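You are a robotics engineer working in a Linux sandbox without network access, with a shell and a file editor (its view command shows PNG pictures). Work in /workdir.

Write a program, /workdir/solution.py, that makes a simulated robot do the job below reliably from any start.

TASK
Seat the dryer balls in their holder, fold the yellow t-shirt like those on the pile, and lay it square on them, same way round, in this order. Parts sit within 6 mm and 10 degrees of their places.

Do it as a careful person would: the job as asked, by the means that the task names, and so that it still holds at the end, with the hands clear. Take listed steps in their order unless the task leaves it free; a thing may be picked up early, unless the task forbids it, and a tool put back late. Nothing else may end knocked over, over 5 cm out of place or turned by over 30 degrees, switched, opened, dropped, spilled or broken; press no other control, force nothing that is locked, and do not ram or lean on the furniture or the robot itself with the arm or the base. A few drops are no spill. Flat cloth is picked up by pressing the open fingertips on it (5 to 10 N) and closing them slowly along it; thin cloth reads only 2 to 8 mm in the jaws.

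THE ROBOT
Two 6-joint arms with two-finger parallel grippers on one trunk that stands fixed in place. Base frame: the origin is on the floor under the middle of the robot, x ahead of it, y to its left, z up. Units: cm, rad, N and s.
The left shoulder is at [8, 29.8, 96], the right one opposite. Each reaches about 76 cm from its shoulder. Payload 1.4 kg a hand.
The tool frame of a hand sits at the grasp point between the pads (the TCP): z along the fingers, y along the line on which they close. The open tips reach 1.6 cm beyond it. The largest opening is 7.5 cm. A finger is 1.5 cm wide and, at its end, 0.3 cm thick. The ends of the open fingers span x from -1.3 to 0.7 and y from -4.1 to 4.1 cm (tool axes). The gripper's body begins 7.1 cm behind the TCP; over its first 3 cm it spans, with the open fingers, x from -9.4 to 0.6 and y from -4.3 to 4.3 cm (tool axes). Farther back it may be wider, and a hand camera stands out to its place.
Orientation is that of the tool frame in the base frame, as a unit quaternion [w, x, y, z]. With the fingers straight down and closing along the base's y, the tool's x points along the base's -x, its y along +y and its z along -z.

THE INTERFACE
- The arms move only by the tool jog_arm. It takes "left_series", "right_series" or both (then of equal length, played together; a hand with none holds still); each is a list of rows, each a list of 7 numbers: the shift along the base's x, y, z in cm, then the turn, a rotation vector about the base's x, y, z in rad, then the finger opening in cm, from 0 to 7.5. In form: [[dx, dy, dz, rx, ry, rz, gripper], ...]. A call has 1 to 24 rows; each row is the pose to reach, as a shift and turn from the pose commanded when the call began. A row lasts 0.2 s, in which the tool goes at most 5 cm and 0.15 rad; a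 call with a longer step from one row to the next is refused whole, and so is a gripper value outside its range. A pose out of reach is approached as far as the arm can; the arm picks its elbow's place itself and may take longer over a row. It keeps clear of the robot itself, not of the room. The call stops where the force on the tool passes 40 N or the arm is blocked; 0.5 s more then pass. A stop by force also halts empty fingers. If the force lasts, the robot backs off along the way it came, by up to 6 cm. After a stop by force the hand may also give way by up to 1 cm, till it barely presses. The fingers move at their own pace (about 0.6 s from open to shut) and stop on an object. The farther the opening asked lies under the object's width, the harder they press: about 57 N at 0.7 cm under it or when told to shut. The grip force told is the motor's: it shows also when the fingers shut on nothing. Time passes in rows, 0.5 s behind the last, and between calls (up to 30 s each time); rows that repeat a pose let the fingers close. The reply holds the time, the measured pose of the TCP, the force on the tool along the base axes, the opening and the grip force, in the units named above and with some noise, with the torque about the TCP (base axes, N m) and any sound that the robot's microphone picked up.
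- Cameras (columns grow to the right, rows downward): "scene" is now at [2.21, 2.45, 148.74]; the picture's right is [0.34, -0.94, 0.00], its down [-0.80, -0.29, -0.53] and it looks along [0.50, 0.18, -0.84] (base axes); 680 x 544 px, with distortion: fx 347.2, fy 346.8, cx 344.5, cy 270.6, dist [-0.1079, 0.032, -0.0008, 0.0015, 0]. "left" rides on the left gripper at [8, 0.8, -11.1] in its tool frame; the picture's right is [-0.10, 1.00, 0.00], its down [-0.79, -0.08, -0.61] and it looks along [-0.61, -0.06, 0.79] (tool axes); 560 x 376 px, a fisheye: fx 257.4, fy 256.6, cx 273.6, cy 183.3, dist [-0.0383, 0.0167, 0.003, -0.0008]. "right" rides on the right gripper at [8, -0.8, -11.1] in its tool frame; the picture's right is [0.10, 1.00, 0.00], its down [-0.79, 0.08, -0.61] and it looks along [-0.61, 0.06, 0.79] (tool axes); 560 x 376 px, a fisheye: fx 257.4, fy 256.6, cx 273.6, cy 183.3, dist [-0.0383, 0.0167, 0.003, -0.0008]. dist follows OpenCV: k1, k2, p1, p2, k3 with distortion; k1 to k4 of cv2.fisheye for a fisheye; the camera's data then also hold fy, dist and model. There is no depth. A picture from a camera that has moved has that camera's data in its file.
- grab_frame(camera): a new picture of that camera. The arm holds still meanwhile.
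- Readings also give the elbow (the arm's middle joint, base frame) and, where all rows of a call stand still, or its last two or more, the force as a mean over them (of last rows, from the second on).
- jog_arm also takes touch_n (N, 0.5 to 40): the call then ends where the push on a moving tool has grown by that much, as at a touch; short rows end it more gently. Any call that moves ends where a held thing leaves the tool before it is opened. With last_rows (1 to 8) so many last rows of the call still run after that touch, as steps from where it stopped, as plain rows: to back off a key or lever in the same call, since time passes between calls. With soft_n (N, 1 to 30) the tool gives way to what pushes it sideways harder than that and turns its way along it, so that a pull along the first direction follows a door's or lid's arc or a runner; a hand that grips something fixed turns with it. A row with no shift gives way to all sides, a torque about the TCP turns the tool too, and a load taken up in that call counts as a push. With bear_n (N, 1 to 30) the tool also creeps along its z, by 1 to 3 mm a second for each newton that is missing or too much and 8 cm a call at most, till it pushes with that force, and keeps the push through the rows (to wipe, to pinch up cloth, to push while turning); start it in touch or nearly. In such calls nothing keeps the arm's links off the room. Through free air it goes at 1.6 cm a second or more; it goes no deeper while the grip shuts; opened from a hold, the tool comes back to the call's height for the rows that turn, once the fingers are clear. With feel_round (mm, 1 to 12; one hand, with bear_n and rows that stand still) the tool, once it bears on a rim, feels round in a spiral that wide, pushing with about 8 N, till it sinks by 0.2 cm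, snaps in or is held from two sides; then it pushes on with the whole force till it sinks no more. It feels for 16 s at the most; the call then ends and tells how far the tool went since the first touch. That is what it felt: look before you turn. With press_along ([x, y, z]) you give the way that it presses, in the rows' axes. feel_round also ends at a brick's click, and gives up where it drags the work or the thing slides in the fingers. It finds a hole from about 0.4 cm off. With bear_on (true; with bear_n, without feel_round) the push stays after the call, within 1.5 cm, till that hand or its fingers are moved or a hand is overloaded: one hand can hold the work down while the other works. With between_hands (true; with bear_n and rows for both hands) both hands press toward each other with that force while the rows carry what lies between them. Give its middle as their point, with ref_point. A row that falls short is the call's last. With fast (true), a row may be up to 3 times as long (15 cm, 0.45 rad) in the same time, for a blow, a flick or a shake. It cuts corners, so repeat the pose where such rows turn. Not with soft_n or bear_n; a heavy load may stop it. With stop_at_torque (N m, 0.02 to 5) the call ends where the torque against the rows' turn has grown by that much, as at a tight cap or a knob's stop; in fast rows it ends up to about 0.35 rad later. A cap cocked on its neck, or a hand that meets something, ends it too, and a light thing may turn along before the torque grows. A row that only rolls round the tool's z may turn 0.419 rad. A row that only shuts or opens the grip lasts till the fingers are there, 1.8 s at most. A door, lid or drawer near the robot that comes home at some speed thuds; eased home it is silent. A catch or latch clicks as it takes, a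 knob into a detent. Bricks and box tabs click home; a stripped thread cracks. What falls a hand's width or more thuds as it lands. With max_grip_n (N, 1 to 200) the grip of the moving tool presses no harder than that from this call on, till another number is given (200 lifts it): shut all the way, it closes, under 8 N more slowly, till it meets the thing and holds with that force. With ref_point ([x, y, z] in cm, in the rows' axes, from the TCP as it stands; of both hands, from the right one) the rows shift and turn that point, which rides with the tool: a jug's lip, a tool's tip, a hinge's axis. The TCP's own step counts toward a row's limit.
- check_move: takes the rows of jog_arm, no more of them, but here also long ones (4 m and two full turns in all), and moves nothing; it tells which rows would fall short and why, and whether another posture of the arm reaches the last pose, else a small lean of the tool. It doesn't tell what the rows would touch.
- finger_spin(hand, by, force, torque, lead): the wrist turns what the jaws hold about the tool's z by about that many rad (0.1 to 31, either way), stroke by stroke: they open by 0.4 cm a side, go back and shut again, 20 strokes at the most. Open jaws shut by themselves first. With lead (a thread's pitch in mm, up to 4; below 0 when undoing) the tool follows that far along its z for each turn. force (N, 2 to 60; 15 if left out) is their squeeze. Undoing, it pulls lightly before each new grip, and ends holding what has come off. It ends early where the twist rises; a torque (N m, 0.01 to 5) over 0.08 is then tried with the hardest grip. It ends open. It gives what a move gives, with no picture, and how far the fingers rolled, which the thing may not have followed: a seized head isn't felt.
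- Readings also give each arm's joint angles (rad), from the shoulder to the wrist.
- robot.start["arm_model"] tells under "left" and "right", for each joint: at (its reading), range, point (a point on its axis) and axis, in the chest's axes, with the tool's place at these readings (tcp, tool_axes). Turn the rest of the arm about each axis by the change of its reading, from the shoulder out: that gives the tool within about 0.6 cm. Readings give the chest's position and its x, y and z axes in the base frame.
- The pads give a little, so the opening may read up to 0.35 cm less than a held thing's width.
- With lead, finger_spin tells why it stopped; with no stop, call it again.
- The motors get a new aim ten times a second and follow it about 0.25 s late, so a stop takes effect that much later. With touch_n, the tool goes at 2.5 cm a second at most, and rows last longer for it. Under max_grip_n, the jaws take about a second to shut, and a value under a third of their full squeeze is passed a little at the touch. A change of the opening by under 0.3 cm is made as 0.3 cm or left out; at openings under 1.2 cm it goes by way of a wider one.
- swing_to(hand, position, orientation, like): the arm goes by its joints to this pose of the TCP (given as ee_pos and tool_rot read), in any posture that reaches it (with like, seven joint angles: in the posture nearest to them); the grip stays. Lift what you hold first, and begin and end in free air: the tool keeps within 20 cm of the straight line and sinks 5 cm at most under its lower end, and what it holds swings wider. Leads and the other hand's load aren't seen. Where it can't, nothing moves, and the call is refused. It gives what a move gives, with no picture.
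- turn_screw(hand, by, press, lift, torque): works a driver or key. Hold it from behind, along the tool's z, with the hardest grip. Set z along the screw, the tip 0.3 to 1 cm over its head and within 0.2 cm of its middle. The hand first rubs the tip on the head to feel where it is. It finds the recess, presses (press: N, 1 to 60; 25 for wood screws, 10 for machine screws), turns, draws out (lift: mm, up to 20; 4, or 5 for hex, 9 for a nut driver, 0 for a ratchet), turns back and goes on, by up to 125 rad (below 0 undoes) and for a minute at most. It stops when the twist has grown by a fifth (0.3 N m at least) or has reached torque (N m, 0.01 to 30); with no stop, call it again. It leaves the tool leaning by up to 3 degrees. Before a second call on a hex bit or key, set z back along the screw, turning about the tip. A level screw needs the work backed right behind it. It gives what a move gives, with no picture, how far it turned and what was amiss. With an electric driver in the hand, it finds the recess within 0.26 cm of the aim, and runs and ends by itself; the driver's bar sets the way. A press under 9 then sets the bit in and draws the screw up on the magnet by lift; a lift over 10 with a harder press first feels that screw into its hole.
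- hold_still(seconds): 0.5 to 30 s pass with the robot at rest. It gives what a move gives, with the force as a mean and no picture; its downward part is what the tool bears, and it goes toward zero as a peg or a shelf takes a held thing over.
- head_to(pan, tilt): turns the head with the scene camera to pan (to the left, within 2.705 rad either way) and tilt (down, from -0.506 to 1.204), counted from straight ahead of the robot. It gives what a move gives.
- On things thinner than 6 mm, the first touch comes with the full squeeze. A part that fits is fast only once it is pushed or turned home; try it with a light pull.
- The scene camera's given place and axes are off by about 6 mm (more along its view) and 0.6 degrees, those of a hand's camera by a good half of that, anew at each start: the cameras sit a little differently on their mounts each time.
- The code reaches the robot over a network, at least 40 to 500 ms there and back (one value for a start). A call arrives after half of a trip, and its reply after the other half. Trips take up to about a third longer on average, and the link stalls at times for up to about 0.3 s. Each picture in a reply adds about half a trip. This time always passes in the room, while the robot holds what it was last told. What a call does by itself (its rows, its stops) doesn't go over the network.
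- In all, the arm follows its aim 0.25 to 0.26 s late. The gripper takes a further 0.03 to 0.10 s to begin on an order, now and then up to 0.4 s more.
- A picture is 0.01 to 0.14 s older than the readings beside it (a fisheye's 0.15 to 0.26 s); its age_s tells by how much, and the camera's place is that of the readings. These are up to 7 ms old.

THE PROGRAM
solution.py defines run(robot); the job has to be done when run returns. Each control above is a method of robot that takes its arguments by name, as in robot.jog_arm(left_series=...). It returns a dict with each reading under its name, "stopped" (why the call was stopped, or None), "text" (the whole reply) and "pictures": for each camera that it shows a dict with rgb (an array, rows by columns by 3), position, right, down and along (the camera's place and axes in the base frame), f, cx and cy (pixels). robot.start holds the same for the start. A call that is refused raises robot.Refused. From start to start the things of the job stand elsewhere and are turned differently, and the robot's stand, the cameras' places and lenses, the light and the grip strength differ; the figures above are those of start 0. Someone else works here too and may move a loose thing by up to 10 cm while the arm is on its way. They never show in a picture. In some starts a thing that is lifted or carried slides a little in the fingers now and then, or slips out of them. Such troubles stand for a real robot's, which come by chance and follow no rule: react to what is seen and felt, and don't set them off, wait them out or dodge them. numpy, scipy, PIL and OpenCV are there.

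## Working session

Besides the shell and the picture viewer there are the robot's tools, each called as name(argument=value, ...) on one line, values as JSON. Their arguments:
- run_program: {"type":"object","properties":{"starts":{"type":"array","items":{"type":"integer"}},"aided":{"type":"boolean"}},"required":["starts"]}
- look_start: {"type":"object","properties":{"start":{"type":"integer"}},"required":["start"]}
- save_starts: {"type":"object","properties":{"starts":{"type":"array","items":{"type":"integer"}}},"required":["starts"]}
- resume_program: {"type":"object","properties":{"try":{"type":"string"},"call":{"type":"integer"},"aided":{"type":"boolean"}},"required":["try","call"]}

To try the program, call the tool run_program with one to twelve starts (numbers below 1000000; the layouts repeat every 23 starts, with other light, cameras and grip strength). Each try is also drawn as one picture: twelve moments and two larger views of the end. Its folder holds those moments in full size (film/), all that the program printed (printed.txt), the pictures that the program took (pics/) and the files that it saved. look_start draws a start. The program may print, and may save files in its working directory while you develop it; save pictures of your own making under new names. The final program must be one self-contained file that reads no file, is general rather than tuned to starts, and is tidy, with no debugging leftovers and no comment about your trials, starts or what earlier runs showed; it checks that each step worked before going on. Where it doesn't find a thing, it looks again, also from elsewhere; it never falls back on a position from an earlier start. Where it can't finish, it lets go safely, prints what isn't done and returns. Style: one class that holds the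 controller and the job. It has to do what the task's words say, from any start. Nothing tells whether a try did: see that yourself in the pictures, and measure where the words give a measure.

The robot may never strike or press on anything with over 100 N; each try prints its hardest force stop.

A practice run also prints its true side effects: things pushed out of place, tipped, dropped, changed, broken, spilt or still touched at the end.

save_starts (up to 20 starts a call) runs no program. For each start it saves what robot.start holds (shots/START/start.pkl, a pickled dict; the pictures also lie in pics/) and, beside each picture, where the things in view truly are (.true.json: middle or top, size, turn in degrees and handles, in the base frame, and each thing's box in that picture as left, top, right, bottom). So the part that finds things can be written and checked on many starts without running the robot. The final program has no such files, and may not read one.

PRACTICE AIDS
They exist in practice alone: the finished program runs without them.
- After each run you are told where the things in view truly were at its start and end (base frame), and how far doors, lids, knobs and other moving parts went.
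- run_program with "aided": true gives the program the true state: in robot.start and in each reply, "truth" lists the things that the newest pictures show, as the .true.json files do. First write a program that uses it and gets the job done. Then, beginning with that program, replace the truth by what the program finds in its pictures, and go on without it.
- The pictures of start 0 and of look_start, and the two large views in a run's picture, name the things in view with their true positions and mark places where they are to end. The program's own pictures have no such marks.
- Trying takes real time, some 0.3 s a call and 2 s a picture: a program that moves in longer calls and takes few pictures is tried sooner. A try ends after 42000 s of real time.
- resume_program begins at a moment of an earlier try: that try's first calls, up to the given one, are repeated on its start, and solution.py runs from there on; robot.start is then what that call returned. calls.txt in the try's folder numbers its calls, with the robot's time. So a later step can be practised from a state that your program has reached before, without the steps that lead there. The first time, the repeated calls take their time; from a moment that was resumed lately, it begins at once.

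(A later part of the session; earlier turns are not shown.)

```bash
cd /workdir && sed -n 255,295p src/d_job.py && cat src/c_see.py
```

```text
            elif frame or last == 'sleeves':
                last = 'hem' if self.hang_by_hem() else 'sleeves'
            else:
                last = 'sleeves' if self.hang_by_sleeves(first=last == 'heap') else last
        raise RuntimeError('the t-shirt does not come to lie flat')

    # ------------------------------------------------------------------ folding the shirt

    def fold_spots(self, frame, side):
        """Where that side's hand pinches the hem's corner, and the other one the sleeve."""
        spots = self.shirt.xy[self.shirt.depth > 1.4]
        a, b = (self.in_frame(frame, spots) * (1, -SIDE[side])).T
        hindrance = 3 * np.maximum(0, 3.5 - self.room(spots)) + 3 * np.maximum(0, self.edge + 2.5 - spots[:, 0])
        corner = 0.7 * a - b + 1.5 * np.maximum(0, distance(side, spots) - 63)
        sleeve = 0.4 * abs(a - 28.5) - b + 3 * np.maximum(0, distance(OTHER[side], spots) - 63.5)
        return {side: spots[(corner + hindrance).argmin()], OTHER[side]: spots[(sleeve + hindrance).argmin()]}

    def fold_routes(self, frame, side, spots, lines):
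        """Each hand's way over the fold line. The sleeve's has three more points, to where it waits."""
        mirror, routes = vec(1, -SIDE[side]), {}
        for hand, spot in spots.items():
            a, b = self.in_frame(frame, spot) * mirror
            if hand == side:
                end = min(2 * lines[hand] + 3.2 - b, b - 6)
                route = arc(b, end, 1.0, (35, 80, 130)) + [(end, 1.8)]
            else:
                wait, end = min(12.5, b - 3), min(2 * lines[hand] + 7 - b, b - 6)
                route = arc(b, wait, 0.9, (50, 100)) + [(wait, 2.8)]
                route += [(min(y, wait - 0.5), max(z, 3.5)) for y, z in arc(b, end, 0.62, (80, 110, 140))] + [(end, 2.6)]
            routes[hand] = [at(placed((a, y) * mirror, frame.origin, frame.yaw), TABLE + z) for y, z in [(b, 0)] + route]
            note('SIDE', side, hand, a, b, end, 'r', distance(hand, spot))  #DBG
        return routes

    def draw_fold_in(self, frame, side, poses, lines):
        """Watches a side's fold, and draws each hand on until the fold lies on that hand's line.

        A pinch drags the whole shirt a little; its other edge shows by how much.
        """
        inward, stations = at(placed((0, SIDE[side]), 0, frame.yaw), 0), np.arange(6, 33, 2)
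        for limit in (4, 2.5):
            a, b = self.yellow_in(frame)
    # ------------------------------------------------------------------ seeing

    def look(self):
        """A new picture from the scene camera."""
        reply = self.robot.grab_frame(camera='scene')
        self.scene = develop(reply['pictures']['scene'])
        self.things = reply.get('truth') or []  #DBG
        if time.time() - self.t0 > 8400: raise RuntimeError('time')  #DBG

    def look_from(self, hand):
        """A new picture from a hand's camera, with the gripper and the lens's rim blanked out."""
        picture = self.robot.grab_frame(camera=hand)['pictures'][hand]
        rot, half = self.rot(hand), self.opening(hand) / 2
        tcp = self.tip(hand) - rot.apply(TIP)
        hidden = cv2.dilate((picture['rgb'].max(2) < 8).astype(np.uint8), np.ones((9, 9)))
        hidden[250:] = 1
        for side in (1, -1):
            finger = [(x, side * (half + y), 2.0) for x in (-1, 0.6) for y in (-0.45, 0.7)]
            finger += [(x, side * (half + y), -5) for x in (-3, 0.8) for y in (-0.4, 3.4)]
            corners = project(picture, tcp + rot.apply(finger)).astype(np.int32)
            cv2.fillConvexPoly(hidden, cv2.convexHull(corners), 1)
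        return develop(picture, hidden > 0)

    def search(self, finder, what):
        """What finder makes of the scene; where it finds nothing, the head turns and looks again."""
        found = finder()
        for pan in (0.0, -0.45, 0.45):
            if found is not None:
                break
            self.park(*HANDS)
            self.now = self.robot.head_to(pan=pan, tilt=HEAD_TILT)
            self.look()
            found = finder()
            self.now = self.robot.head_to(pan=0.0, tilt=HEAD_TILT)
        if found is None:
            raise RuntimeError(f'I cannot find {what}')
        return found

    def search_beside(self, hand, finder, what):
        """Searches for a thing that the hand may hide. It moves aside only then: a wall may be near."""
        found = finder()
        if hand not in self.wide and (found is None or SIDE[hand] * found.centre[1] > 38):
            self.wide.add(hand)
            self.park(hand)
            self.look()
            found = None
        return found or self.search(finder, what)

    def find_table(self):
        """The x of the table's front edge."""
        colour, xy = from_above(self.scene, 'colour', (12, -25), (55, 25), TABLE, 0.2)
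        light = np.median(np.nan_to_num(colour[..., 2], nan=-2), axis=1)
        rise = (light[6:] - light[:-6]) * (light[6:] > -0.3)
        return xy[rise.argmax() + 3, 0, 0] if rise.max() > 0.3 else None

    def patches(self, layer, z, gap):
        """The patches of one colour on the table, each as its points, the largest first."""
        values, xy = from_above(self.scene, layer, (self.edge - 1, -95),
                                (self.edge + TABLE_DEPTH, 85), z, 0.25)
        mask = ndimage.binary_opening(values > 0.5)
        labels, count = ndimage.label(ndimage.binary_dilation(mask, iterations=gap))
        return sorted((xy[mask & (labels == k + 1)] for k in range(count)), key=len, reverse=True)

    @staticmethod
    def fit_pose(score, centre, yaw, span, turn):
        """The centre and yaw near the given ones that score best, found from coarse to fine."""
        for half, step, swing in ((span, 0.4, turn), (0.4, 0.1, turn / 5)):
            centres = centre + grid(half, step)
            yaws = yaw + np.linspace(-swing, swing, 9)
            scores = np.array([score(centres, y) for y in yaws])
            i, j = np.unravel_index(scores.argmax(), scores.shape)
            centre, yaw = centres[j], yaws[i]
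        return SimpleNamespace(centre=centre, yaw=yaw, score=scores.max())

    @staticmethod
    def contrast(picture, layer, centres, yaw, points, normals, z, width=0.3):
        """For each centre, how much more of the layer lies inside each edge point than outside."""
        sides = []
        for offset in (-width, width):
            xy = centres[:, None] + placed(points + offset * normals, 0, yaw)
            sides.append(sample(picture, layer, level(xy, z)))
        return sides[0] - sides[1]

    def fit_holder(self, picture, centre, yaw, span, turn):
        """The holder's pose, by its outline and the rims of its empty cups."""
        long, wide = HOLDER_HALF
        edge = [((a, s * wide), (0, s)) for s in (1, -1) for a in np.linspace(-9.3, 9.3, 14)]
        edge += [((s * long, b), (s, 0)) for s in (1, -1) for b in np.linspace(-3, 3, 8)]
        points, normals = np.array(edge, float).transpose(1, 0, 2)
        sight = picture['position'][:2] - placed(points, centre, yaw)
        z = np.where((placed(normals, 0, yaw) * sight).sum(1) > 0, TABLE, HOLDER_TOP)
        spokes = np.array([toward(a) for a in range(0, 360, 24)] * 3)
        rims = spokes * CUP_RADIUS + np.repeat(CUPS, 15, axis=0)

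        def score(centres, angle):
            outline = self.contrast(picture, 'wood', centres, angle, points, normals, z)
            cups = self.contrast(picture, 'colour', centres, angle, rims, spokes, HOLDER_TOP)
            shade = np.clip(-cups[..., 2], -0.1, 0.4) * (abs(cups[..., 0]) < 0.12)
            return (np.nansum(outline, 1) + np.nansum(shade, 1)) / len(points)

        return self.fit_pose(score, centre, yaw, span, turn)

    def find_holder(self):
        fits = []
        for points in self.patches('wood', HOLDER_TOP, 5):
            if 40 < len(points) / 16 < 260:
                axis = np.linalg.eigh(np.cov(points.T))[1][:, 1]
                fits.append(self.fit_holder(self.scene, points.mean(0), heading(axis), 3.2, 10))
        best = max(fits, key=lambda fit: fit.score, default=None)
        if best is None or best.score < 0.3:
            return None
        best.cups = placed(CUPS, best.centre, best.yaw)
        wood = sample(self.scene, 'wood', level(best.cups[:, None] + grid(1, 0.5), SEATED_Z))
        best.empty = [k for k in range(len(CUPS)) if wood[k].mean() > 0.5]
        return best

    def holder_in_view(self, picture):
        """The holder as the left hand's camera sees it, or None if it is not where it stood."""
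        centre = self.holder.centre + self.shift_of('left')
        best = max((self.fit_holder(picture, start, self.holder.yaw, 3.2, 8)
                    for start in placed(CUPS, centre, self.holder.yaw)),
                   key=lambda fit: fit.score - 0.03 * norm(fit.centre - centre))
        note('  holder seen', best.centre - centre, best.yaw - self.holder.yaw, best.score)  #DBG
        return best if best.score > 0.2 and norm(best.centre - centre) < 3.2 else None

    def find_pile(self):
        """The pose of the pile's top shirt; its yaw points to the collar."""
        patches = self.patches('red', PILE_TOP - 1.1, 3)
        if not patches or len(patches[0]) / 16 < 200:
            return None
        points, directions = along_line(FOLDED_OUTLINE + [(a, -b) for a, b in FOLDED_OUTLINE[-2::-1]])
        normals = directions[:, ::-1] * (1, -1)
        spokes = np.array([toward(a) for a in range(120, 241, 15)])

        def score(centres, angle):
            outline = self.contrast(self.scene, 'red', centres, angle, points, normals, PILE_TOP - 1.1, 0.4)
            neck = self.contrast(self.scene, 'colour', centres, angle, vec(8, 0) + 4.2 * spokes, spokes,
                                 PILE_TOP - 1.1, 0.7)
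            shade = np.clip(-neck[..., 0] - neck[..., 2], -0.12, 0.12)
            return np.nansum(outline, 1) / len(points) + 1.5 * np.nansum(shade, 1) / len(spokes)

        best = max((self.fit_pose(score, patches[0].mean(0), yaw, 1.6, 15) for yaw in range(0, 360, 30)),
                   key=lambda fit: fit.score)
        best.yaw = wrap(best.yaw)
        return best if best.score > 0.5 else None

    @staticmethod
    def roundness(picture, centres, band=0.14, full=0.3):
        """For each centre, how well a grey ball there explains the picture (0 to 1)."""
        sight = unit(centres - picture['position'])
        first = unit(np.cross(sight, [0, 1, 0]))
        angles = np.linspace(0, 2 * np.pi, 20, endpoint=False)[:, None]
        ring = first[:, None] * np.cos(angles) + np.cross(sight, first)[:, None] * np.sin(angles)
        core, inner, outer = (sample(picture, 'colour', centres[:, None] + ring * k * BALL_RADIUS)
                              for k in (0.55, 1 - band, 1 + band))
        step = np.minimum(norm(outer - inner) / full, 1) - 0.3 * np.minimum(norm(inner - core) / 0.6, 1)
        grey = (norm(inner[..., :2]) < 0.17) & (core[..., 2] > -1.6) & (inner[..., 2] < 0)
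        return np.where(np.isnan(step), 0.25, step * grey).mean(1)

    def find_loose_balls(self):
        """The middles of the balls that lie on the table, at most one for each empty cup."""
        colour, xy = from_above(self.scene, 'colour', (self.edge, -85),
                                (self.edge + TABLE_DEPTH, 85), BALL_Z, 0.4)
        shade = colour[..., 2]
        spots = xy[(norm(colour[..., :2]) < 0.15) & (shade < -0.15) & (shade > -1.2)]
        spots = spots[norm(spots[:, None] - self.holder.cups).min(1) > 3]
        scores = self.roundness(self.scene, level(spots, BALL_Z))
        balls = []
        self.ball_scores = []  #DBG
        while len(balls) < len(self.holder.empty) and scores.max(initial=0) > (0.76 if balls else 0.55):
            near = level(spots[scores.argmax()] + grid(0.4, 0.1), BALL_Z)
            fine = self.roundness(self.scene, near)
            weight = np.maximum(fine - fine.max() + 0.05, 0)
            balls.append(weight @ near / weight.sum())
            self.ball_scores.append(round(float(scores.max()), 2))  #DBG
            scores[norm(spots - balls[-1][:2]) < 4] = 0
        self.ball_rest = scores.max(initial=0)  #DBG
        return balls or None

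    def ball_in_view(self, picture, place):
        """The middle of a ball near the place, by its direction and apparent size; or None."""
        spots = place + level(grid(3.6, 0.3), 0)
        scores = self.roundness(picture, spots)
        if scores.max() < 0.5:
            note('  no ball', scores.max())  #DBG
            return None
        rays = spots[scores.argmax()] + level(grid(0.6, 0.1), 0) - picture['position']
        centres = (picture['position'] + rays * np.linspace(0.9, 1.1, 17)[:, None, None]).reshape(-1, 3)
        best = centres[self.roundness(picture, centres, 0.04, 0.6).argmax()]
        note('  ball seen', spots[scores.argmax()] - place, scores.max(), 'fine', best - place)  #DBG
        return best

    def find_shirt(self, z=TABLE + 0.4):
        """The yellow shirt as it appears on the level z: points, outline, area and depth map."""
        step, low = 0.2, vec(self.edge - 8, -90)
        values, xy = from_above(self.scene, 'yellow', low, (self.edge + TABLE_DEPTH + 4, 60), z, step)
        mask = cv2.morphologyEx((values > 0.5).astype(np.uint8), cv2.MORPH_OPEN, np.ones((3, 3)))
        contours = cv2.findContours(mask, cv2.RETR_EXTERNAL, cv2.CHAIN_APPROX_NONE)[0]
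        contour = max(contours, key=cv2.contourArea, default=None)
        if contour is None or cv2.contourArea(contour) * step ** 2 < 100:
            return None
        mask = cv2.drawContours(mask * 0, [contour], -1, 1, -1) > 0
        depth = (ndimage.distance_transform_edt(mask) - ndimage.distance_transform_edt(~mask)) * step
        return SimpleNamespace(points=xy[mask], outline=low + contour[:, 0, ::-1] * step, z=z, low=low,
                               step=step, xy=xy, depth=depth, area=mask.sum() * step ** 2)

    def look_at_shirt(self, z=TABLE + 0.4):
        self.look()
        self.shirt = self.search(lambda: self.find_shirt(z), 'the yellow t-shirt')
        note('LOOK', self.now['t'], round(time.time() - self.t0), 'area', round(self.shirt.area), [{k: v for k, v in t.items() if k not in ('box', 'name')} for t in self.things if 'yellow' in t['name'] or ('red' in t['name'] and z > PILE_TOP)])  #DBG

    def depth_in_shirt(self, points):
        """How far inside the shirt's outline the points lie (below zero: outside)."""
        cells = np.moveaxis((points - self.shirt.low) / self.shirt.step, -1, 0)
        return ndimage.map_coordinates(self.shirt.depth, cells, order=1, mode='nearest')

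    def seen_shift(self, hand):
        """How far from its place in the scene picture a touching hand's camera sees the shirt's edge."""
        picture, tip, guess = self.look_from(hand), self.tip(hand), self.shift_of(hand)
        yellow, xy = from_above(picture, 'yellow', tip[:2] - 6.5, tip[:2] + 6.5, tip[2], 0.1)
        colour = sample(picture, 'colour', level(xy, tip[2]))
        lit = (colour[..., 2] > -1.3) | (colour[..., 0] > colour[..., 1] + 0.4)
        cloth = ndimage.binary_opening(yellow > 0.5)
        bare = ndimage.binary_opening((yellow < 0.5) & lit, iterations=2)
        edge = xy[cloth & ndimage.binary_dilation(bare, iterations=2) & (norm(xy - tip[:2]) < 6.5)]
        if len(edge) < 40:
            note('  shift', hand, 'no edge')  #DBG
            return None
        offsets = grid(3, 0.1)
        misfit = abs(self.depth_in_shirt(edge[::len(edge) // 60 + 1] - guess - offsets[:, None]) - 0.2)
        cost = np.minimum(misfit, 0.8).mean(1) + 0.025 * (offsets ** 2).sum(1)
        note('  shift', hand, guess, '+', offsets[cost.argmin()], 'n', len(edge), 'cost', cost.min())  #DBG
        return guess + offsets[cost.argmin()] if cost.min() < 0.45 else None

    def inside(self, point, depth):
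        """The nearest point that lies that deep inside the shirt's outline, and clear of other things."""
        deep = self.shirt.xy[self.shirt.depth > min(depth, self.shirt.depth.max() / 2)]
        hindrance = np.maximum(0, 3.5 - self.room(deep)) + np.maximum(0, self.edge + 1.5 - deep[:, 0])
        return deep[(norm(deep - point) + 5 * hindrance * (self.shirt.z < PILE_TOP)).argmin()]

    @staticmethod
    def outermost(points, direction, band=0.4):
        """The middle of those points that reach farthest in the direction."""
        extent = points @ unit(direction)
        return points[extent > extent.max() - band].mean(0)

    def heap_ends(self):
        """The heap's two protruding ends: a pointed one (sleeve) and a blunt one (collar)."""
        centre = self.shirt.points.mean(0)
        rays = self.shirt.outline - centre
        angles = np.round(heading(rays.T)).astype(int) % 360
        radius = np.zeros(360)
        np.maximum.at(radius, angles, norm(rays))
        radius = ndimage.maximum_filter1d(radius, 3, mode='wrap')
        pointed, blunt = (ndimage.gaussian_filter1d(radius, s, mode='wrap') for s in (3, 7))
        blunt -= 0.5 * ndimage.gaussian_filter1d(radius, 25, mode='wrap')
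        collar, gap = max(itertools.product(range(360), range(110, 150)),
                          key=lambda c: blunt[c[0]] + pointed[c[0] - c[1]])
        return [centre + toward(a) * radius[a] for a in (collar - gap, collar)]

    def axis_frame(self):
        """Axes of a shirt that lies straight: a runs from the middle of the hem to that of the collar."""
        frame = SimpleNamespace(origin=self.shirt.points.mean(0), yaw=180.0)
        for _ in range(2):
            outline = self.in_frame(frame, self.shirt.outline)
            sides = [(outline[side * outline[:, 1] > 2], side) for side in (1, -1)]
            hem = np.mean([self.outermost(half, vec(-1, 0.7 * side), 0.3) for half, side in sides], 0)
            neck = np.mean([self.outermost(half, vec(1, 0.2 * side), 0.3) for half, side in sides], 0)
            frame.origin, frame.yaw = placed(hem, frame.origin, frame.yaw), frame.yaw + heading(neck - hem)
        a, b = self.in_frame(frame, self.shirt.points).T
        frame.origin = placed((self.hem_line(a, b), 0), frame.origin, frame.yaw)
        frame.length = a.max() - 0.2 - self.hem_line(a, b)
        note('  axis', frame.origin, frame.yaw, 'L', frame.length, [(a, round(float(self.side_edge(frame, 'left', a - 1, a + 1)), 1), round(float(self.side_edge(frame, 'right', a - 1, a + 1)), 1)) for a in (2, 8, 14, 20, 26, 31)])  #DBG
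        return frame

    @staticmethod
    def hem_line(a, b):
        """Where the middle of the hem lies among points of the shirt."""
        middle = a[abs(b) < 4]
        return np.percentile(middle, 0.5) - 0.15 if len(middle) else 0.0

    def shirt_frame(self, yaw=180.0):
        """Axes of the shirt: a runs from the middle of the hem to the collar, b across it."""
        points, best = self.shirt.points, None
        for angle in yaw + np.arange(-30, 31.0):
            a, b = points @ toward(angle), points @ perp(toward(angle))
            hem = np.percentile(a, 0.5) - 0.15
            body = b[a < hem + 16]
            low, high = np.percentile(body, [0.7, 99.3]) + vec(-0.15, 0.15)
            fill = len(body) * self.shirt.step ** 2 / (16 * (high - low))
            if best is None or fill > best.fill:
                best = SimpleNamespace(origin=placed((hem, (low + high) / 2), 0, angle), yaw=angle,
                                       width=high - low, length=a.max() - 0.2 - hem, fill=fill)
        note('  frame', best.origin, best.yaw, 'W', best.width, 'L', best.length, 'fill', best.fill)  #DBG
        return best

    @staticmethod
    def in_frame(frame, points):
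        return placed(points - frame.origin, 0, -frame.yaw)

    def yellow_in(self, frame):
        """Looks, and returns a and b of all that is yellow, though an arm may cut the shirt in parts."""
        self.look()
        yellow, xy = from_above(self.scene, 'yellow', frame.origin - (45, 32), frame.origin + (10, 32),
                                TABLE + 0.6, 0.2)
        return self.in_frame(frame, xy[ndimage.binary_opening(yellow > 0.5)]).T

    def body_frame(self, sides):
        """Axes of the spread shirt, fitted to its outline on these sides; misfit tells how well."""
        half = np.concatenate([along_line(line)[0] for line in BODY_OUTLINE]) - (18, 0)
        points = np.concatenate([half * (1, -SIDE[side]) for side in sides])
        guess = self.axis_frame()
        middle = placed((18, 0), guess.origin, guess.yaw)
        points = points[placed(points, middle, guess.yaw)[:, 0] > self.edge + 0.5]

        def fitted(scale):
            def score(centres, yaw):
                depths = self.depth_in_shirt(centres[:, None] + placed(scale * points, 0, yaw))
                return -np.minimum(abs(depths), 1.5).mean(1)

            fit = self.fit_pose(score, middle, guess.yaw, 4, 10)
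            return SimpleNamespace(origin=placed((-18 * scale, 0), fit.centre, fit.yaw), yaw=fit.yaw,
                                   misfit=-fit.score, length=SHIRT_LENGTH * scale)

        frame = min(map(fitted, (0.99, 1.005, 1.02, 1.035)), key=lambda fit: fit.misfit)
        note('  body', frame.origin, frame.yaw, 'misfit', frame.misfit, frame.length)  #DBG
        return frame

    def packet_frame(self, yaw):
        """The rectangle round the folded shirt, its yaw within 45 degrees of the given one."""
        rays = (self.shirt.points - self.shirt.points.mean(0)) @ (1, 1j)
        yaw += (np.degrees(np.angle((rays ** 4).sum())) / 4 - yaw) % 90 - 45  # its corners set this phase
        local = placed(self.shirt.points, 0, -yaw)
        length, width = np.ptp(local, axis=0)
        centre = placed(np.percentile(local, (1.5, 98.5), axis=0).mean(0), 0, yaw)
        note('  packet', centre, yaw, 'L', length, 'W', width, 'fill', self.shirt.area / length / width)  #DBG
        return SimpleNamespace(origin=centre, yaw=yaw, length=length, width=width)
```

```bash
cd /workdir && cat src/b_move.py
```

```text
class LaundryJob:
    """The robot's controller and the job it does."""

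    def __init__(self, robot):
        self.robot, self.now = robot, robot.start
        self.aim = {hand: (self.tip(hand), self.rot(hand), min(self.opening(hand), 7.5)) for hand in HANDS}
        self.sag = {hand: np.zeros(3) for hand in HANDS}  # reading less command
        self.shift = {}  # for each hand: reading less place in the scene picture
        self.wide = set()  # hands that rest far out to the side
        self.obstacles = np.empty((0, 3))
        self.scene = self.edge = self.holder = self.pile = self.shirt = self.lane = self.hem = self.front = None
        self.t0 = time.time()  #DBG

    # ------------------------------------------------------------------ moving

    def rot(self, hand):
        return Rot.from_quat(np.roll(self.now[hand + '_tool_rot'], -1))

    def tip(self, hand):
        return self.now[hand + '_ee_pos'] + self.rot(hand).apply(TIP)

    def opening(self, hand):
        return self.now[hand + '_opening']

    def shift_of(self, hand):
        """The hand's known offset from the scene picture, or else the other hand's."""
        return self.shift.get(hand, next(iter(self.shift.values()), np.zeros(2)))

    def learn_shift(self, hand, seen):
        self.shift[hand] = 0.4 * self.shift.get(hand, seen) + 0.6 * seen

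    def series(self, poses):
        """The rows of jog_arm for each hand's poses."""
        rows = {hand + '_series': [] for hand in poses}
        for hand, path in poses.items():
            origin, turn = self.aim[hand][0] - self.aim[hand][1].apply(TIP), np.zeros(3)
            for tip, rot, grip in path:
                short = (rot * self.aim[hand][1].inv()).as_rotvec()
                turn = min(short, short - 2 * np.pi * unit(short), key=lambda way: norm(way - turn))
                rows[hand + '_series'].append(np.r_[tip - rot.apply(TIP) - origin, turn, grip].tolist())
        return rows

    def steps(self, paths, speed):
        """The way points, cut into steps that fit a row and keep the hands in time."""
        poses = {hand: [self.aim[hand]] for hand in paths}
        for stage in zip(*paths.values()):
            legs, count = {}, 1
            for hand, (tip, rot, grip, *pace) in zip(paths, stage):
                start = poses[hand][-1]
                way = np.zeros(3) if tip is None else tip - self.sag[hand] - start[0]
                turn = np.zeros(3) if rot is None else (rot * start[1].inv()).as_rotvec()
                legs[hand] = start, way, turn, start[2] if grip is None else grip
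                count = max(count, int(np.ceil(max(norm(way) / min(speed, *pace, 4.7), norm(turn) / 0.14))))
            for hand, (start, way, turn, grip) in legs.items():
                poses[hand] += [(start[0] + way * k, Rot.from_rotvec(turn * k) * start[1], grip)
                                for k in np.arange(1, count + 1) / count]
        return {hand: path[1:] for hand, path in poses.items()}

    def move(self, paths, speed=4.7, free=True):
        """Takes the hands through their way points (tip, rot, opening[, speed]); None keeps a value.

        free tells that the hands end in the air. Returns False if they ran into something or lost the cloth.
        """
        poses = self.steps(paths, speed)
        while any(poses.values()):
            part = {hand: path[:24] for hand, path in poses.items()}
            self.now = self.robot.jog_arm(**self.series(part))
            done, stopped = len(part[next(iter(part))]), self.now['stopped']
            if stopped:
                done = 1 + np.argmin(sum(norm([pose[0] for pose in path] - self.tip(hand))
                                         for hand, path in part.items()))
            self.aim.update({hand: path[done - 1] for hand, path in part.items()})
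            poses = {hand: path[done:] for hand, path in poses.items()}
            if stopped or any('reach' in key for key in self.now):
                note('  STOPPED', self.now['t'], stopped, [(k, v) for k, v in self.now.items() if 'reach' in k], [self.tip(h) for h in paths])  #DBG
                for hand in paths:
                    self.aim[hand] = (self.tip(hand) - self.sag[hand], self.rot(hand), self.aim[hand][2])
                if stopped and ('left the' not in stopped or min(map(self.opening, paths)) < 0.1):
                    return False
                poses = self.steps({hand: [(tip + self.sag[hand], rot, grip) for tip, rot, grip in path]
                                    for hand, path in poses.items()}, 4.7)
        for hand in paths if free else ():
            tip, rot, grip = self.aim[hand]
            self.sag[hand] = self.tip(hand) - tip
            if (self.rot(hand) * rot.inv()).magnitude() > 0.1:
                note('  ROT OFF', hand, (self.rot(hand) * rot.inv()).magnitude())  #DBG
                self.aim[hand] = (tip, self.rot(hand), grip)
        return True

    @staticmethod
    def pose(hand, tip, rot, opening=None, *speed):
        """A way point that is tilted further where reach needs it, and clear of the trunk."""
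        tilted = within_reach(hand, tip, rot) if posture(hand, tip, rot)[0] < 0.03 else None
        rot = rot if tilted is None else tilted
        return (tip + vec(max(0, 1.3 - trunk_gap(tip, rot)), 0, 0), rot, opening, *speed)

    def travel(self, hand, tip, rot, opening=None, start=None):
        """Way points round the shoulder to a pose in the air, which keep the wrist off its stop."""
        first, last = (vec(azimuth(hand, point), distance(hand, point), point[2],
                           *(about_z(-azimuth(hand, point)) * turned * DOWN.inv()).as_rotvec())
                       for point, turned, *_ in (start or self.aim[hand], (tip, rot)))
        points = []
        for angle, radius, z, *turn in first + np.outer([1 / 3, 2 / 3], last - first):
            between = at(shoulder(hand)[:2] + max(radius, 24) * toward(angle), max(z, min(max(first[2], last[2]), 90)))
            points.append(self.pose(hand, between, about_z(angle) * Rot.from_rotvec(turn) * DOWN))
        return points + [self.pose(hand, tip, rot, opening)]

    def park(self, *hands):
        """Lifts the hands and takes them out of the scene camera's way; one by one if they meet."""
        for group in [hands] + [[hand] for hand in hands * 2]:
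            paths = {}
            for hand in group:
                rest = vec(12, 48 * SIDE[hand], 100) if hand in self.wide else vec(19, 42 * SIDE[hand], 100)
                if norm(self.tip(hand) - rest) > 4:
                    lifted = self.pose(hand, at(self.tip(hand), max(self.tip(hand)[2], 86)), self.aim[hand][1])
                    paths[hand] = [lifted] + self.travel(hand, rest, orient(azimuth(hand, rest), 9), start=lifted)
            if paths:
                if group is not hands: note('  PARK AGAIN', group, self.tip(group[0]))  #DBG
                self.move(paths)

    def room(self, points):
        """How far the points lie from the holder and the pile."""
        return cKDTree(self.obstacles[:, :2]).query(points)[0]

    def headroom(self, tip, rot):
        """How far the gripper's body and camera stay above the table and what stands on it."""
        corners = tip + rot.apply(BULK)
        near = norm(corners[:, None, :2] - self.obstacles[:, :2]) < 3
        return np.min(corners[:, 2] - np.max(near * self.obstacles[:, 2], axis=1, initial=TABLE))

    def clear_pose(self, hand, tip, rot, *speed):
        """A way point that is in reach, raised where the gripper's bulk needs it."""
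        rise = max(0, 1.2 - self.headroom(*self.pose(hand, tip, rot)[:2]))
        return self.pose(hand, tip + rise * UP, rot, None, *speed)

    def stances(self, hand, tips, yaw, turns, span):
        """Ways to hold a hand along the tips, each as cost, orientations and points on the arm.

        tips[1] is where it takes hold; turns tells how the held thing has turned at each tip.
        """
        found = []
        airborne = bool(tips[1][2] > TABLE + 2)
        tilts = (0, 10, 20, 28, 36, 43) + (50,) * airborne
        for swing, tilt in itertools.product(range(-span, span + 1, 15), tilts):
            first = orient(yaw + swing, tilt)
            if posture(hand, tips[1], first)[0] < 0.04 or trunk_gap(tips[1], first) < 1:
                continue
            rots = [first if k == 1 else within_reach(hand, tip, turn * first)
                    for k, (tip, turn) in enumerate(zip(tips, turns))]
            if all(rot is not None for rot in rots):
                margins, bodies = zip(*(posture(hand, *pose) for pose in zip(tips, rots)))
                low = np.maximum(0, 1.2 + 0.8 * (tips[:, 2] < TABLE + 1.5) - vec(*map(self.headroom, tips, rots)))
                cost = abs(swing) + (0.01 if airborne else 0.04) * tilt ** 2
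                cost += 300 * max(0, 0.1 - min(margins)) + 25 * low[1] + 20 * low.max()
                found.append((cost, rots, np.array(bodies)))
        return found

    def choose_stance(self, tips, yaws, turns, span):
        """The best orientations along each hand's tips that are in reach and keep the arms apart."""
        ranked = []
        for choice in itertools.product(*(self.stances(h, tips[h], yaws[h], turns, span) for h in tips)):
            apart = norm(choice[0][2][:, :, None] - choice[-1][2][:, None]) - ARM_RADII[:, None] - ARM_RADII
            gap = apart.min() if len(choice) == 2 else 99
            ranked.append((sum(stance[0] for stance in choice) + 15 * max(0, 4.5 - gap), gap, choice))
        narrowest = -1
        for cost, gap, choice in sorted(ranked, key=lambda entry: entry[0]):
            if gap < narrowest:
                continue
            rots = {hand: stance[1] for hand, stance in zip(tips, choice)}
            ways = {h: self.travel(h, tips[h][0], rots[h][0])
                    + [self.pose(h, *pose) for pose in zip(tips[h][1:], rots[h][1:])] for h in tips}
            rows = self.series({h: [(*pose[:2], 4) for pose in way] for h, way in ways.items()})
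            verdict = self.robot.check_move(**rows)['text']
            if 'short' not in verdict:
                note('  stance', [(round(heading(-r[1].apply([1, 0, 0]))), round(tilt_of(r[1])), round(tilt_of(r[-2]))) for r in rots.values()], 'gap', gap, 'cost', cost)  #DBG
                return rots
            note('   refused, gap', gap, 'cost', cost, verdict[:300])  #DBG
            narrowest = gap + 0.5 if len(choice) == 2 else 0
        note('  NO STANCE', [t[1] for t in tips.values()])  #DBG
        return None

    # ------------------------------------------------------------------ handling cloth

    def plan(self, routes, yaws, turns, span):
        """Each hand's tips and orientations along its route, with a pose in the air at either end."""
        tips = {hand: np.array([route[0] + 8 * UP, *route, route[-1] + 7 * UP]) + at(self.shift_of(hand), 0)
                for hand, route in routes.items()}
        for hand, path in tips.items():
            path[:, 2] += np.interp(distance(hand, path), *DROOP)
        turns = turns or [Rot.identity()] * len(routes[next(iter(routes))])
        return tips, self.choose_stance(tips, yaws, [turns[0], *turns, turns[-1]], span)

    def touch_down(self, hands, tips, rots, width):
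        """Takes the open hands to their first spots and down, until each lags behind: it touches.

        Returns where they were sent last, or None if they did not get there.
        """
        self.move({hand: self.travel(hand, tips[hand][0], rots[hand][0], width)
                   + [(tips[hand][1] + 3 * UP, rots[hand][1], width, 3.5)]
                   for hand in hands})
        if max(norm(self.tip(hand) - tips[hand][1] - 3 * UP) for hand in hands) > 4:
            note('  NOT THERE', [self.tip(h) for h in hands])  #DBG
            return None
        targets = {hand: tips[hand][1] + (0.012 * tilt_of(rots[hand][1]) - 0.9) * UP for hand in hands}
        self.move({hand: [(target + 1.4 * UP, None, None, 1.5), (target, None, None, 0.7)]
                   for hand, target in targets.items()}, free=False)
        for _ in range(4):
            hovering = [hand for hand in targets if self.tip(hand)[2] - targets[hand][2] < 0.5]
            if not hovering:
                break
            targets.update({hand: targets[hand] - 0.8 * UP for hand in hovering})
            self.move({hand: [(targets[hand], None, None, 0.7)] for hand in hovering}, free=False)
        return targets

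    def slide(self, spots, yaws, way):
        """Presses the open fingertips on the cloth at the spots, and slides it over the table."""
        tips, rots = self.plan({hand: [at(spot, TABLE), at(spot + way, TABLE)] for hand, spot in spots.items()},
                               yaws, None, 30)
        note('SLIDE', spots, way)  #DBG
        if rots and self.touch_down(spots, tips, rots, 4):
            note('  touched', [(self.tip(h), self.now[h + '_contact_force']) for h in spots])  #DBG
            paths, goals, aims = {}, {hand: self.tip(hand) + at(way, 0) for hand in spots}, {}
            for hand, goal in goals.items():
                first, last = 0.7 * np.interp(distance(hand, tips[hand][1:3]), *PRESS_DEPTH)
                aims[hand] = goal - last * UP
                paths[hand] = [(self.tip(hand) - first * UP, None, None, 0.7), (aims[hand], rots[hand][2], None, 1.2)]
            for _ in range(3):
                self.move(paths, free=False)
                lags = {hand: at(goal - self.tip(hand), 0) for hand, goal in goals.items()}
                note('  slid', lags, [(self.now[h + '_contact_force'], round(self.tip(h)[2], 1)) for h in spots])  #DBG
                if max(map(norm, lags.values())) < 0.6:
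                    break
                aims = {hand: aims[hand] + np.clip(lags[hand], -2, 2) for hand in spots}
                paths = {hand: [(aim, None, None, 1.2)] for hand, aim in aims.items()}
            self.move({hand: [(goal + 0.3 * UP, None, None, 1), (goal + 2 * UP, None, None, 1.5),
                              (goal + 7 * UP, rots[hand][3], None)] for hand, goal in goals.items()})
        self.park(*spots)

    def pinch(self, spots, tips, rots, width, firmer=0.0):
        """Presses the open fingertips on the cloth at the spots and closes them along it.

        Returns by how much each hand had to be moved from its planned tip to get there.
        """
        targets = self.touch_down(spots, tips, rots, width)
        if targets is None:
            return {}
        paths, offsets = {}, {}
        for hand, spot in spots.items():
            seen, tilt = self.seen_shift(hand), tilt_of(rots[hand][1])
            if seen is not None and tilt < 15:
                self.learn_shift(hand, seen)
            shift, out = self.shift_of(hand), unit(rots[hand][1].apply(UP)[:2])
            if seen is not None:  # the lower the camera is, the less it tells of distance
                shift = seen - np.interp(tilt, (25, 40), (0, 1)) * ((seen - shift) @ out) * out
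            goal = spot[:2] + shift + 0.6 * min(1, tilt / 20) * out
            offsets[hand] = at(goal - tips[hand][1][:2], 0.6 * np.clip(self.tip(hand)[2] - tips[hand][1][2], -1, 1))
            skid = 0.015 * tilt * toward(azimuth(hand, goal))
            touch = at(targets[hand][:2] + goal - skid - self.tip(hand)[:2], self.tip(hand)[2])
            note('  touch', hand, self.tip(hand), 'target', targets[hand], 'goal', goal, self.now[hand + '_contact_force'])  #DBG
            pressed = touch - (np.interp(distance(hand, goal), *PRESS_DEPTH) + firmer) * UP
            paths[hand] = [(at(targets[hand], touch[2] + 1.2), None, None), (touch + 1.2 * UP, None, None, 1),
                           (touch + 0.4 * UP, None, None), (pressed + 0.3 * UP, None, None, 0.8)]
            closing = [*np.arange(width - 0.8, 1.2, -0.8), 0, 0, 0]
            paths[hand] += [(pressed - 0.2 * (k % 2) * UP, None, gap) for k, gap in enumerate(closing)]
        self.move(paths, free=False)
        for hand in spots: note('  closed', hand, self.now['t'], self.tip(hand), self.now[hand + '_contact_force'], self.opening(hand))  #DBG
        return offsets

    def holds_cloth(self, hands):
        return all(self.aim[hand][2] == 0 and 0.08 < self.opening(hand) < 2.5 for hand in hands)

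    def rolled(self, rot, spot, angle):
        """The orientation rolled so that the outer finger stands lower, and no edge slips under it."""
        closing = unit(rot.apply((0, 1, 0))[:2])
        inward = max(closing, -closing, key=lambda way: self.depth_in_shirt(spot + 1.5 * way[None])[0])
        return leaning(angle, heading(inward)) * rot

    def take_hold(self, spots, tips, rots, width, roll=0):
        """Pinches the cloth at the spots; deeper in it, firmer and more rolled where that fails.

        Returns each hand's poses along the rest of its tips, or None if the cloth was not caught.
        """
        offsets, missed = {}, spots
        for again in (0, 1):
            grips = {hand: (rots[hand][0], self.rolled(rots[hand][1], spot, roll + 6 * again))
                     for hand, spot in missed.items()}
            offsets.update(self.pinch(missed, tips, grips, width, 0.5 * again))
            missed = {hand: self.inside(spot, self.depth_in_shirt(spot[None])[0] + 0.6)
                      for hand, spot in spots.items() if not self.holds_cloth([hand])}
            if not missed:
                return {hand: list(zip(tips[hand][2:-1] + offsets[hand], rots[hand][2:-1])) for hand in spots}
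            if again or not offsets:
                break
            self.move({hand: [(self.tip(hand) + 3 * UP, None, None, 1.5)] for hand in missed})
        self.release(spots)
        return None

    def grasp(self, routes, yaws, turns=None, width=3.5, span=30, roll=0):
        """Takes hold of the cloth at the start of each hand's route; returns what take_hold does."""
        tips, rots = self.plan(routes, yaws, turns, span)
        spots = {hand: route[0][:2] for hand, route in routes.items()}
        return rots and self.take_hold(spots, tips, rots, width, roll)

    def draw(self, poses, first, last, speed, offset=(0, 0)):
        """Takes the cloth through a slice of the poses, moved by the offset; tells if it is still held."""
        paths = {hand: [self.clear_pose(hand, tip + at(offset, 0), rot) for tip, rot in path[first:last]]
                 for hand, path in poses.items()}
        for path in paths.values() if last is None else ():
            path[-1] += (0.7 * speed,)
        held = self.move(paths, speed, free=False) and self.holds_cloth(poses)
        note('  drawn', held, self.now['t'], [(self.tip(h), self.opening(h), self.now[h + '_contact_force']) for h in poses])  #DBG
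        return held

    def release(self, hands, away=(0, 0), apart=0.0, brush=False):
        """Lets go of the cloth and parks the hands, which first move that way and apart.

        With brush they do so before they rise, and so unroll the end that they held.
        """
        paths = {}
        for hand in hands:
            tip, rot = self.aim[hand][0] + self.sag[hand], self.aim[hand][1]
            tip[2] = max(tip[2], self.tip(hand)[2] - 0.2)
            aside = vec(away[0], away[1] + SIDE[hand] * apart, 0)
            if brush:
                paths[hand] = [(tip, None, 2.0)] * 3 + [self.clear_pose(hand, tip + aside, rot, 1.5)]
            else:
                paths[hand] = [(tip + 0.2 * k * UP, None, 3.0) for k in (1, 2, 3)]
            paths[hand] += [self.clear_pose(hand, tip + rise * UP + aside, rot, pace)
                            for rise, pace in ((2, 2), (7, 3.5))]
        self.move(paths)
        self.park(*hands)
```

```bash
cd /workdir && cat src/a_head.py; cat dev/t6.py; cat build.py
```

```text
"""Seat the dryer balls, fold the yellow t-shirt and lay it on the pile.

Lengths are in cm and angles in degrees. Things are located with the scene camera; just before a
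hand takes or sets down something, its own camera tells how far its readings are off at that place.
A hand's position is that of the middle of its fingertips.
"""
import itertools
from types import SimpleNamespace
import os, time, builtins  #DBG

import cv2
import numpy as np
from scipy import ndimage
from scipy.spatial import cKDTree
from scipy.spatial.transform import Rotation as Rot

HANDS = ('left', 'right')
SIDE = {'left': 1, 'right': -1}
OTHER = {'left': 'right', 'right': 'left'}
UP = np.array([0., 0., 1.])
TIP = np.array([-0.3, 0., 1.6])  # middle of the fingertips, tool axes
DOWN = Rot.from_matrix(np.diag([-1., 1., -1.]))
# Outer corners of the gripper's body and of its camera, from the fingertips.
BULK = np.array([[10, 0, -11.5], [-9.1, 4.3, -8.7], [-9.1, -4.3, -8.7], [0.9, 4.3, -8.7], [0.9, -4.3, -8.7]])
# Spheres round a hand that must keep off the trunk's upper corner and the upper arm.
HAND_SPHERES = np.array([[-2.8, 0, -3], [8.5, 0, -13.4], [-4.4, 0, -8.1]])
HAND_RADII, TRUNK_CORNER, UPPER_ARM = (7.9, 4.2, 9.5), (14.3, 41, 84.3), (10.3, 30)
# Radii round the points that posture gives along an arm, which must keep off the other arm's.
ARM_RADII = np.array([8.2, 5.9, 4.8, 5.6, 4, 6.8, 5, 1.5, 3.9])
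JOINT_RANGES = np.array([[-2.58, 3.01], [-1.53, 2.05], [0.035, 3.05],
                         [-1.535, 1.535], [0.035, 3.10], [-2.059, 2.059]])
HEAD_TILT = 0.95
# How far below a touch to aim for a press of some 6 N, by the distance from the shoulder.
PRESS_DEPTH = ((32, 46, 58, 63), (1.0, 1.5, 2.6, 3.1))
DROOP = ((46, 62), (0.3, 1.2))  # how far the fingertips hang below their reading, likewise

TABLE, TABLE_DEPTH = 74.0, 52.0
BALL_RADIUS, BALL_Z, SEATED_Z = 2.42, TABLE + 2.35, TABLE + 2.9
HOLDER_HALF, HOLDER_TOP = (10.0, 3.6), TABLE + 2.1
CUPS, CUP_RADIUS = np.array([[-6.4, 0], [0, 0], [6.4, 0]]), 2.55
BALL_GRIP, BALL_TO_TIP = 4.0, np.array([0, 0, 0.9])
PILE_TOP = TABLE + 4.1
# Half the outline of a folded shirt, from the collar round to the fold.
FOLDED_OUTLINE = [(8.9, 0), (9.3, 4.4), (8.3, 6), (7.2, 8), (5.8, 8.7), (2, 8.6), (-3, 8.2),
                  (-7.8, 8.2), (-8.8, 6.8), (-9.4, 3), (-9.6, 0)]
# A spread shirt's outline without the sleeve: along the hem and one side, and from shoulder to neck.
BODY_OUTLINE = [(0, -7), (0, 13.5), (20, 14)], [(32.5, 13), (37.3, 5), (36.3, 2), (36.3, -2), (37.3, -5)]
SHIRT_WIDTH, SHIRT_LENGTH, SHIRT_AREA = 28.0, 37.5, 1095.0
HEM_LINE, SLEEVE_LINE = 8.1, 8.7  # from the shirt's middle to a side's fold, at either end
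DRAWBAR = 11.0  # from the hand to where a half-lifted folded shirt drags
np.set_printoptions(precision=1, suppress=True, linewidth=170)  #DBG
_log = open('log.txt', 'a') if '_start' in os.getcwd() else None  #DBG
START = int(os.getcwd().split('_start')[1]) if '_start' in os.getcwd() else 0  #DBG
def note(*a): builtins.print(*[round(float(x), 2) if isinstance(x, (float, np.floating)) else x for x in a], file=_log, flush=True)  #DBG


def vec(*values):
    return np.array(values, float)


def at(point, z):
    return vec(point[0], point[1], z)


def level(points, z):
    """Points of the plane, raised to the height z."""
    return np.concatenate([points, np.broadcast_to(z, points.shape[:-1])[..., None]], -1)


def norm(v):
    return np.linalg.norm(v, axis=-1)


def unit(v):
    return v / np.maximum(norm(v), 1e-9)[..., None]


def perp(u):
    return vec(-u[1], u[0])


def heading(u):
    return np.degrees(np.arctan2(u[1], u[0]))


def toward(angle):
    return vec(np.cos(np.radians(angle)), np.sin(np.radians(angle)))


def wrap(angle):
    return (angle + 180) % 360 - 180


def grid(half, step):
    """Offsets that fill a square, one a row."""
    line = np.arange(-half, half + step / 2, step)
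    return np.stack(np.meshgrid(line, line), -1).reshape(-1, 2)


def placed(points, centre, yaw):
    """Points given along and across a thing, in the base frame."""
    u = toward(yaw)
    return centre + np.asarray(points, float) @ np.array([u, perp(u)])


def along_line(corners):
    """Points about 1 cm apart along a line of corners, and the direction of the line at each."""
    points, directions = [], []
    for a, b in zip(np.array(corners, float), np.array(corners[1:], float)):
        count = int(np.ceil(norm(b - a)))
        points += [a + (b - a) * (k + 0.5) / count for k in range(count)]
        directions += [unit(b - a)] * count
    return np.array(points), np.array(directions)


def arc(start, end, height, angles):
    """Places between start and end, with their heights, on a bow that is flatter than a circle."""
    middle, radius = (start + end) / 2, (start - end) / 2
    return [(middle + radius * toward(t)[0], 0.8 + height * abs(radius) * toward(t)[1]) for t in angles]


def about_z(angle):
    return Rot.from_euler('z', angle, degrees=True)


def leaning(tilt, direction):
    """The turn that swings a hanging tool's tips out in the given direction."""
    return Rot.from_rotvec(at(-perp(toward(direction)), 0) * np.radians(tilt))


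def orient(yaw, tilt=0.0):
    """Fingers down, closing across the direction yaw and tilted out along it."""
    return leaning(tilt, yaw) * about_z(yaw) * DOWN


def tilt_of(rot):
    return np.degrees(np.arccos(np.clip(-rot.apply(UP)[2], -1, 1)))


def shoulder(hand):
    return vec(6, 30 * SIDE[hand], 96)


def azimuth(hand, point):
    return heading(point[:2] - shoulder(hand)[:2])


def distance(hand, points):
    return norm(points[..., :2] - shoulder(hand)[:2])


def posture(hand, tip, rot):
    """The arm's margin to its limits (below zero: out of reach) and points along its body."""
    upper, fore = 26.4, 25.224
    axes, side, origin = rot.as_matrix(), SIDE[hand], shoulder(hand)
    wrist = tip - axes @ (TIP + vec(4.4, 0, 16.63)) - origin
    out = unit(at(wrist, 0))
    across, z = at(perp(out), 0), axes[:, 2]
    pitch = np.arctan2(-z[2], z @ out)
    pitch += 2 * np.pi * (pitch < -2.0)
    radius, height = wrist @ out - 2 - 7.4 * np.cos(pitch), wrist[2] + 7.4 * np.sin(pitch)
    span = np.hypot(radius, height)
    if span > upper + fore - 0.05:
        return -1, None
    bend = np.arccos(np.clip((span ** 2 - upper ** 2 - fore ** 2) / (2 * upper * fore), -1, 1))
    lift = np.arctan2(radius, height) - np.arctan2(fore * np.sin(bend), upper + fore * np.cos(bend))
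    zero = np.cross(across, UP * np.sin(pitch) - out * np.cos(pitch))
    joints = vec(-side * np.arctan2(out[1], out[0]), lift, bend + 0.2402,
                 pitch - lift - bend - 0.2402 + np.pi / 2,
                 np.pi / 2 + side * np.arcsin(np.clip(z @ across, -1, 1)),
                 -side * np.arctan2(np.cross(zero, -axes[:, 0]) @ z, -zero @ axes[:, 0]))
    margin = min(np.min(joints - JOINT_RANGES[:, 0]), np.min(JOINT_RANGES[:, 1] - joints),
                 (upper + fore - span) / 25)
    elbow = origin + out * (2 + upper * np.sin(lift)) + UP * upper * np.cos(lift)
    forearm = origin + out * (2 + radius) + UP * height - elbow
    body = [elbow + forearm * k for k in (0, 0.25, 0.5, 0.75, 1)]
    body += [tip + axes @ k for k in ([-4.5, 0, -17.5], [-3, 0, -10], [8, 0, -12], [0, 0, -3])]
    return margin, np.array(body)


def trunk_gap(tip, rot):
    """How far a hand stays from the robot's trunk and upper arms."""
    centres = abs(tip + rot.apply(HAND_SPHERES))
    gaps = np.minimum(norm(np.maximum(centres - TRUNK_CORNER, 0)), norm(centres[:, :2] - UPPER_ARM))
    return np.min(gaps - HAND_RADII)


def within_reach(hand, tip, rot):
    """The orientation, tilted away from the shoulder as little as reach needs; else None."""
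    best, found = 0.03, None
    for tilt in range(0, 110, 3):
        tilted = leaning(tilt, azimuth(hand, tip)) * rot
        margin = posture(hand, tip, tilted)[0]
        if margin > 0.1:
            return tilted
        if margin > best + 0.004:
            best, found = margin, tilted
    return found


def towing_path(start, first, goal, last, allowed):
    """Points and headings for a hand that tows a thing, turning it from heading first to last.

    The thing's tail follows a curve, which is flattened till the hand keeps to the points allowed to it.
    """
    t, begin = np.linspace(0, 1, 400)[:, None], start - DRAWBAR * toward(first)
    for slack, bend in itertools.product((4, 10, 16, 22), (0.4, 0.32, 0.24)):
        end = goal - DRAWBAR * toward(last + slack)
        span = norm(end - begin)
        tail = ((1 - t) ** 3 * begin + 3 * t * (1 - t) ** 2 * (begin + 0.2 * span * toward(first))
                + 3 * t * t * (1 - t) * (end - bend * span * toward(last + slack)) + t ** 3 * end)
        ahead = unit(np.gradient(tail, axis=0))
        points = tail + DRAWBAR * ahead
        if allowed(points).all():
            break
    gone = np.r_[0, np.cumsum(norm(np.diff(points, axis=0)))]
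    picks = np.searchsorted(gone, np.linspace(0, gone[-1] - 1e-6, 11))
    note('  tow bend', slack, bend, 'ok', allowed(points).all(), 'len', gone[-1], 'max x', points[:, 0].max(), 'r', distance('right', points).max())  #DBG
    return points[picks], heading(ahead[picks].T), gone[picks]


def project(picture, points):
    """Pixel positions of points in the base frame."""
    rays = np.asarray(points, float) - picture['position']
    x, y, z = (rays @ picture[axis] for axis in ('right', 'down', 'along'))
    k = picture['dist']
    if picture['model'] == 'fisheye':
        radius = np.maximum(np.hypot(x, y), 1e-9)
        angle = np.arctan2(radius, z)
        scale = angle * np.polyval([k[3], k[2], k[1], k[0], 1], angle ** 2) / radius
        u, v = x * scale, y * scale
    else:
        x, y = x / np.maximum(z, 1e-3), y / np.maximum(z, 1e-3)
        r2 = x * x + y * y
        scale = np.polyval([k[4], k[1], k[0], 1], r2)
        u = x * scale + 2 * k[2] * x * y + k[3] * (r2 + 2 * x * x)
        v = y * scale + k[2] * (r2 + 2 * y * y) + 2 * k[3] * x * y
    return np.stack([u * picture['f'] + picture['cx'], v * picture['fy'] + picture['cy']], -1)


def sample(picture, layer, points):
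    """What a layer of the picture holds where the points appear; NaN outside the picture."""
    pixels = project(picture, points)
    flat = pixels.reshape(-1, 2).astype(np.float32)
    padded = np.resize(flat, (len(flat) // 1000 + 1, 1000, 2))
    values = cv2.remap(picture[layer], padded, None, cv2.INTER_LINEAR, borderValue=(np.nan,) * 4)
    depth = picture[layer].shape[2:]
    return values.reshape(-1, *depth)[:len(flat)].reshape(*pixels.shape[:-1], *depth)


def develop(picture, hidden=None):
    """Adds colour layers, taken relative to the table's grey so that the light drops out."""
    log = np.log(cv2.GaussianBlur(picture['rgb'].astype(np.float32), (0, 0), 0.6) + 6)
    colour = np.dstack([log[..., 0] - log[..., 1], log[..., 1] - log[..., 2], log[..., 1]])
    grey = (abs(colour[..., 0] - 0.05) < 0.2) & (abs(colour[..., 1] - 0.1) < 0.25)
    if grey.any():
        grey &= colour[..., 2] >= np.percentile(colour[..., 2][grey], 60)
        colour -= np.median(colour[grey], 0)
    red, yellow, _ = np.moveaxis(colour, -1, 0)
    layers = {
        'colour': colour,
        'yellow': (yellow > 0.4) & (red < 0.65 * yellow) & (red > -0.1),
        'wood': np.clip((red - 0.06) / 0.16, 0, 1) * (yellow < 1.5 * red) * (yellow > 0.35 * red),
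        'red': np.clip((red - 0.15) / 0.4, 0, 1) * (yellow < 0.4 * red)}
    for name, layer in layers.items():
        layers[name] = layer.astype(np.float32)
        if hidden is not None:
            layers[name][hidden] = np.nan
    return {**picture, **layers}


def from_above(picture, layer, low, high, z, step):
    """A layer redrawn as seen from above on the level z, and the place of each of its cells."""
    xy = np.stack(np.meshgrid(np.arange(low[0], high[0], step), np.arange(low[1], high[1], step),
                              indexing='ij'), -1)
    return sample(picture, layer, level(xy, z)), xy
def trial(job, steps):
    def peek():
        c, best = job.pile.centre, None
        for yaw in range(-120, 61, 15):
            tip, rot = at(c - 14 * toward(yaw), 83), orient(yaw, 35)
            m = min(posture('right', tip, rot)[0], 0.2) + min(trunk_gap(tip, rot), 3) / 10 - abs(yaw - job.pile.yaw + 60) / 1000
            if best is None or m > best[0]: best = m, tip, rot
        job.move({'right': job.travel('right', best[1] + 4 * UP, best[2], 7.5) + [(best[1], None, None)]})
        job.robot.hold_still(seconds=0.5)
        job.robot.grab_frame(camera='right')
        job.park('right')
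    def press():
        for u in (-3, 3.5) if distance('right', job.pile.centre) < 53 else ():
            spot = at(placed((u, 0), job.pile.centre, job.pile.yaw), PILE_TOP + 1.5)
            tips, rots = job.plan({'right': [spot, spot]}, {'right': job.pile.yaw}, None, 45)
            t = rots and job.touch_down(['right'], tips, rots, 5.5)
            if t:
                p = job.tip('right')
                job.move({'right': [(p - np.interp(distance('right', p), *PRESS_DEPTH) * 1.3 * UP, None, None, 0.7)]}, free=False)
                note('PRESS', p, job.tip('right'), job.now['right_contact_force'])
                job.move({'right': [(p + UP, None, None, 1), (p + 8 * UP, None, None)]})
        job.park('right')
        job.look_at_stack()
    return steps + [('peek', peek), ('press', press), ('peek', peek)]
"""build.py [final|trial.py]"""
import sys
s=''.join(open(f'/workdir/src/{n}.py').read() for n in ('a_head','b_move','c_see','d_job')).replace('\n\nclass Laundry','\n\n\nclass Laundry').replace('\n\n\n\nclass','\n\n\nclass')
if sys.argv[1:]==['final']: s=''.join(l for l in s.splitlines(True) if not l.rstrip().endswith('#DBG'))
elif sys.argv[1:]: s+='\n'+open(sys.argv[1]).read()
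open('/workdir/solution.py','w').write(s)
```

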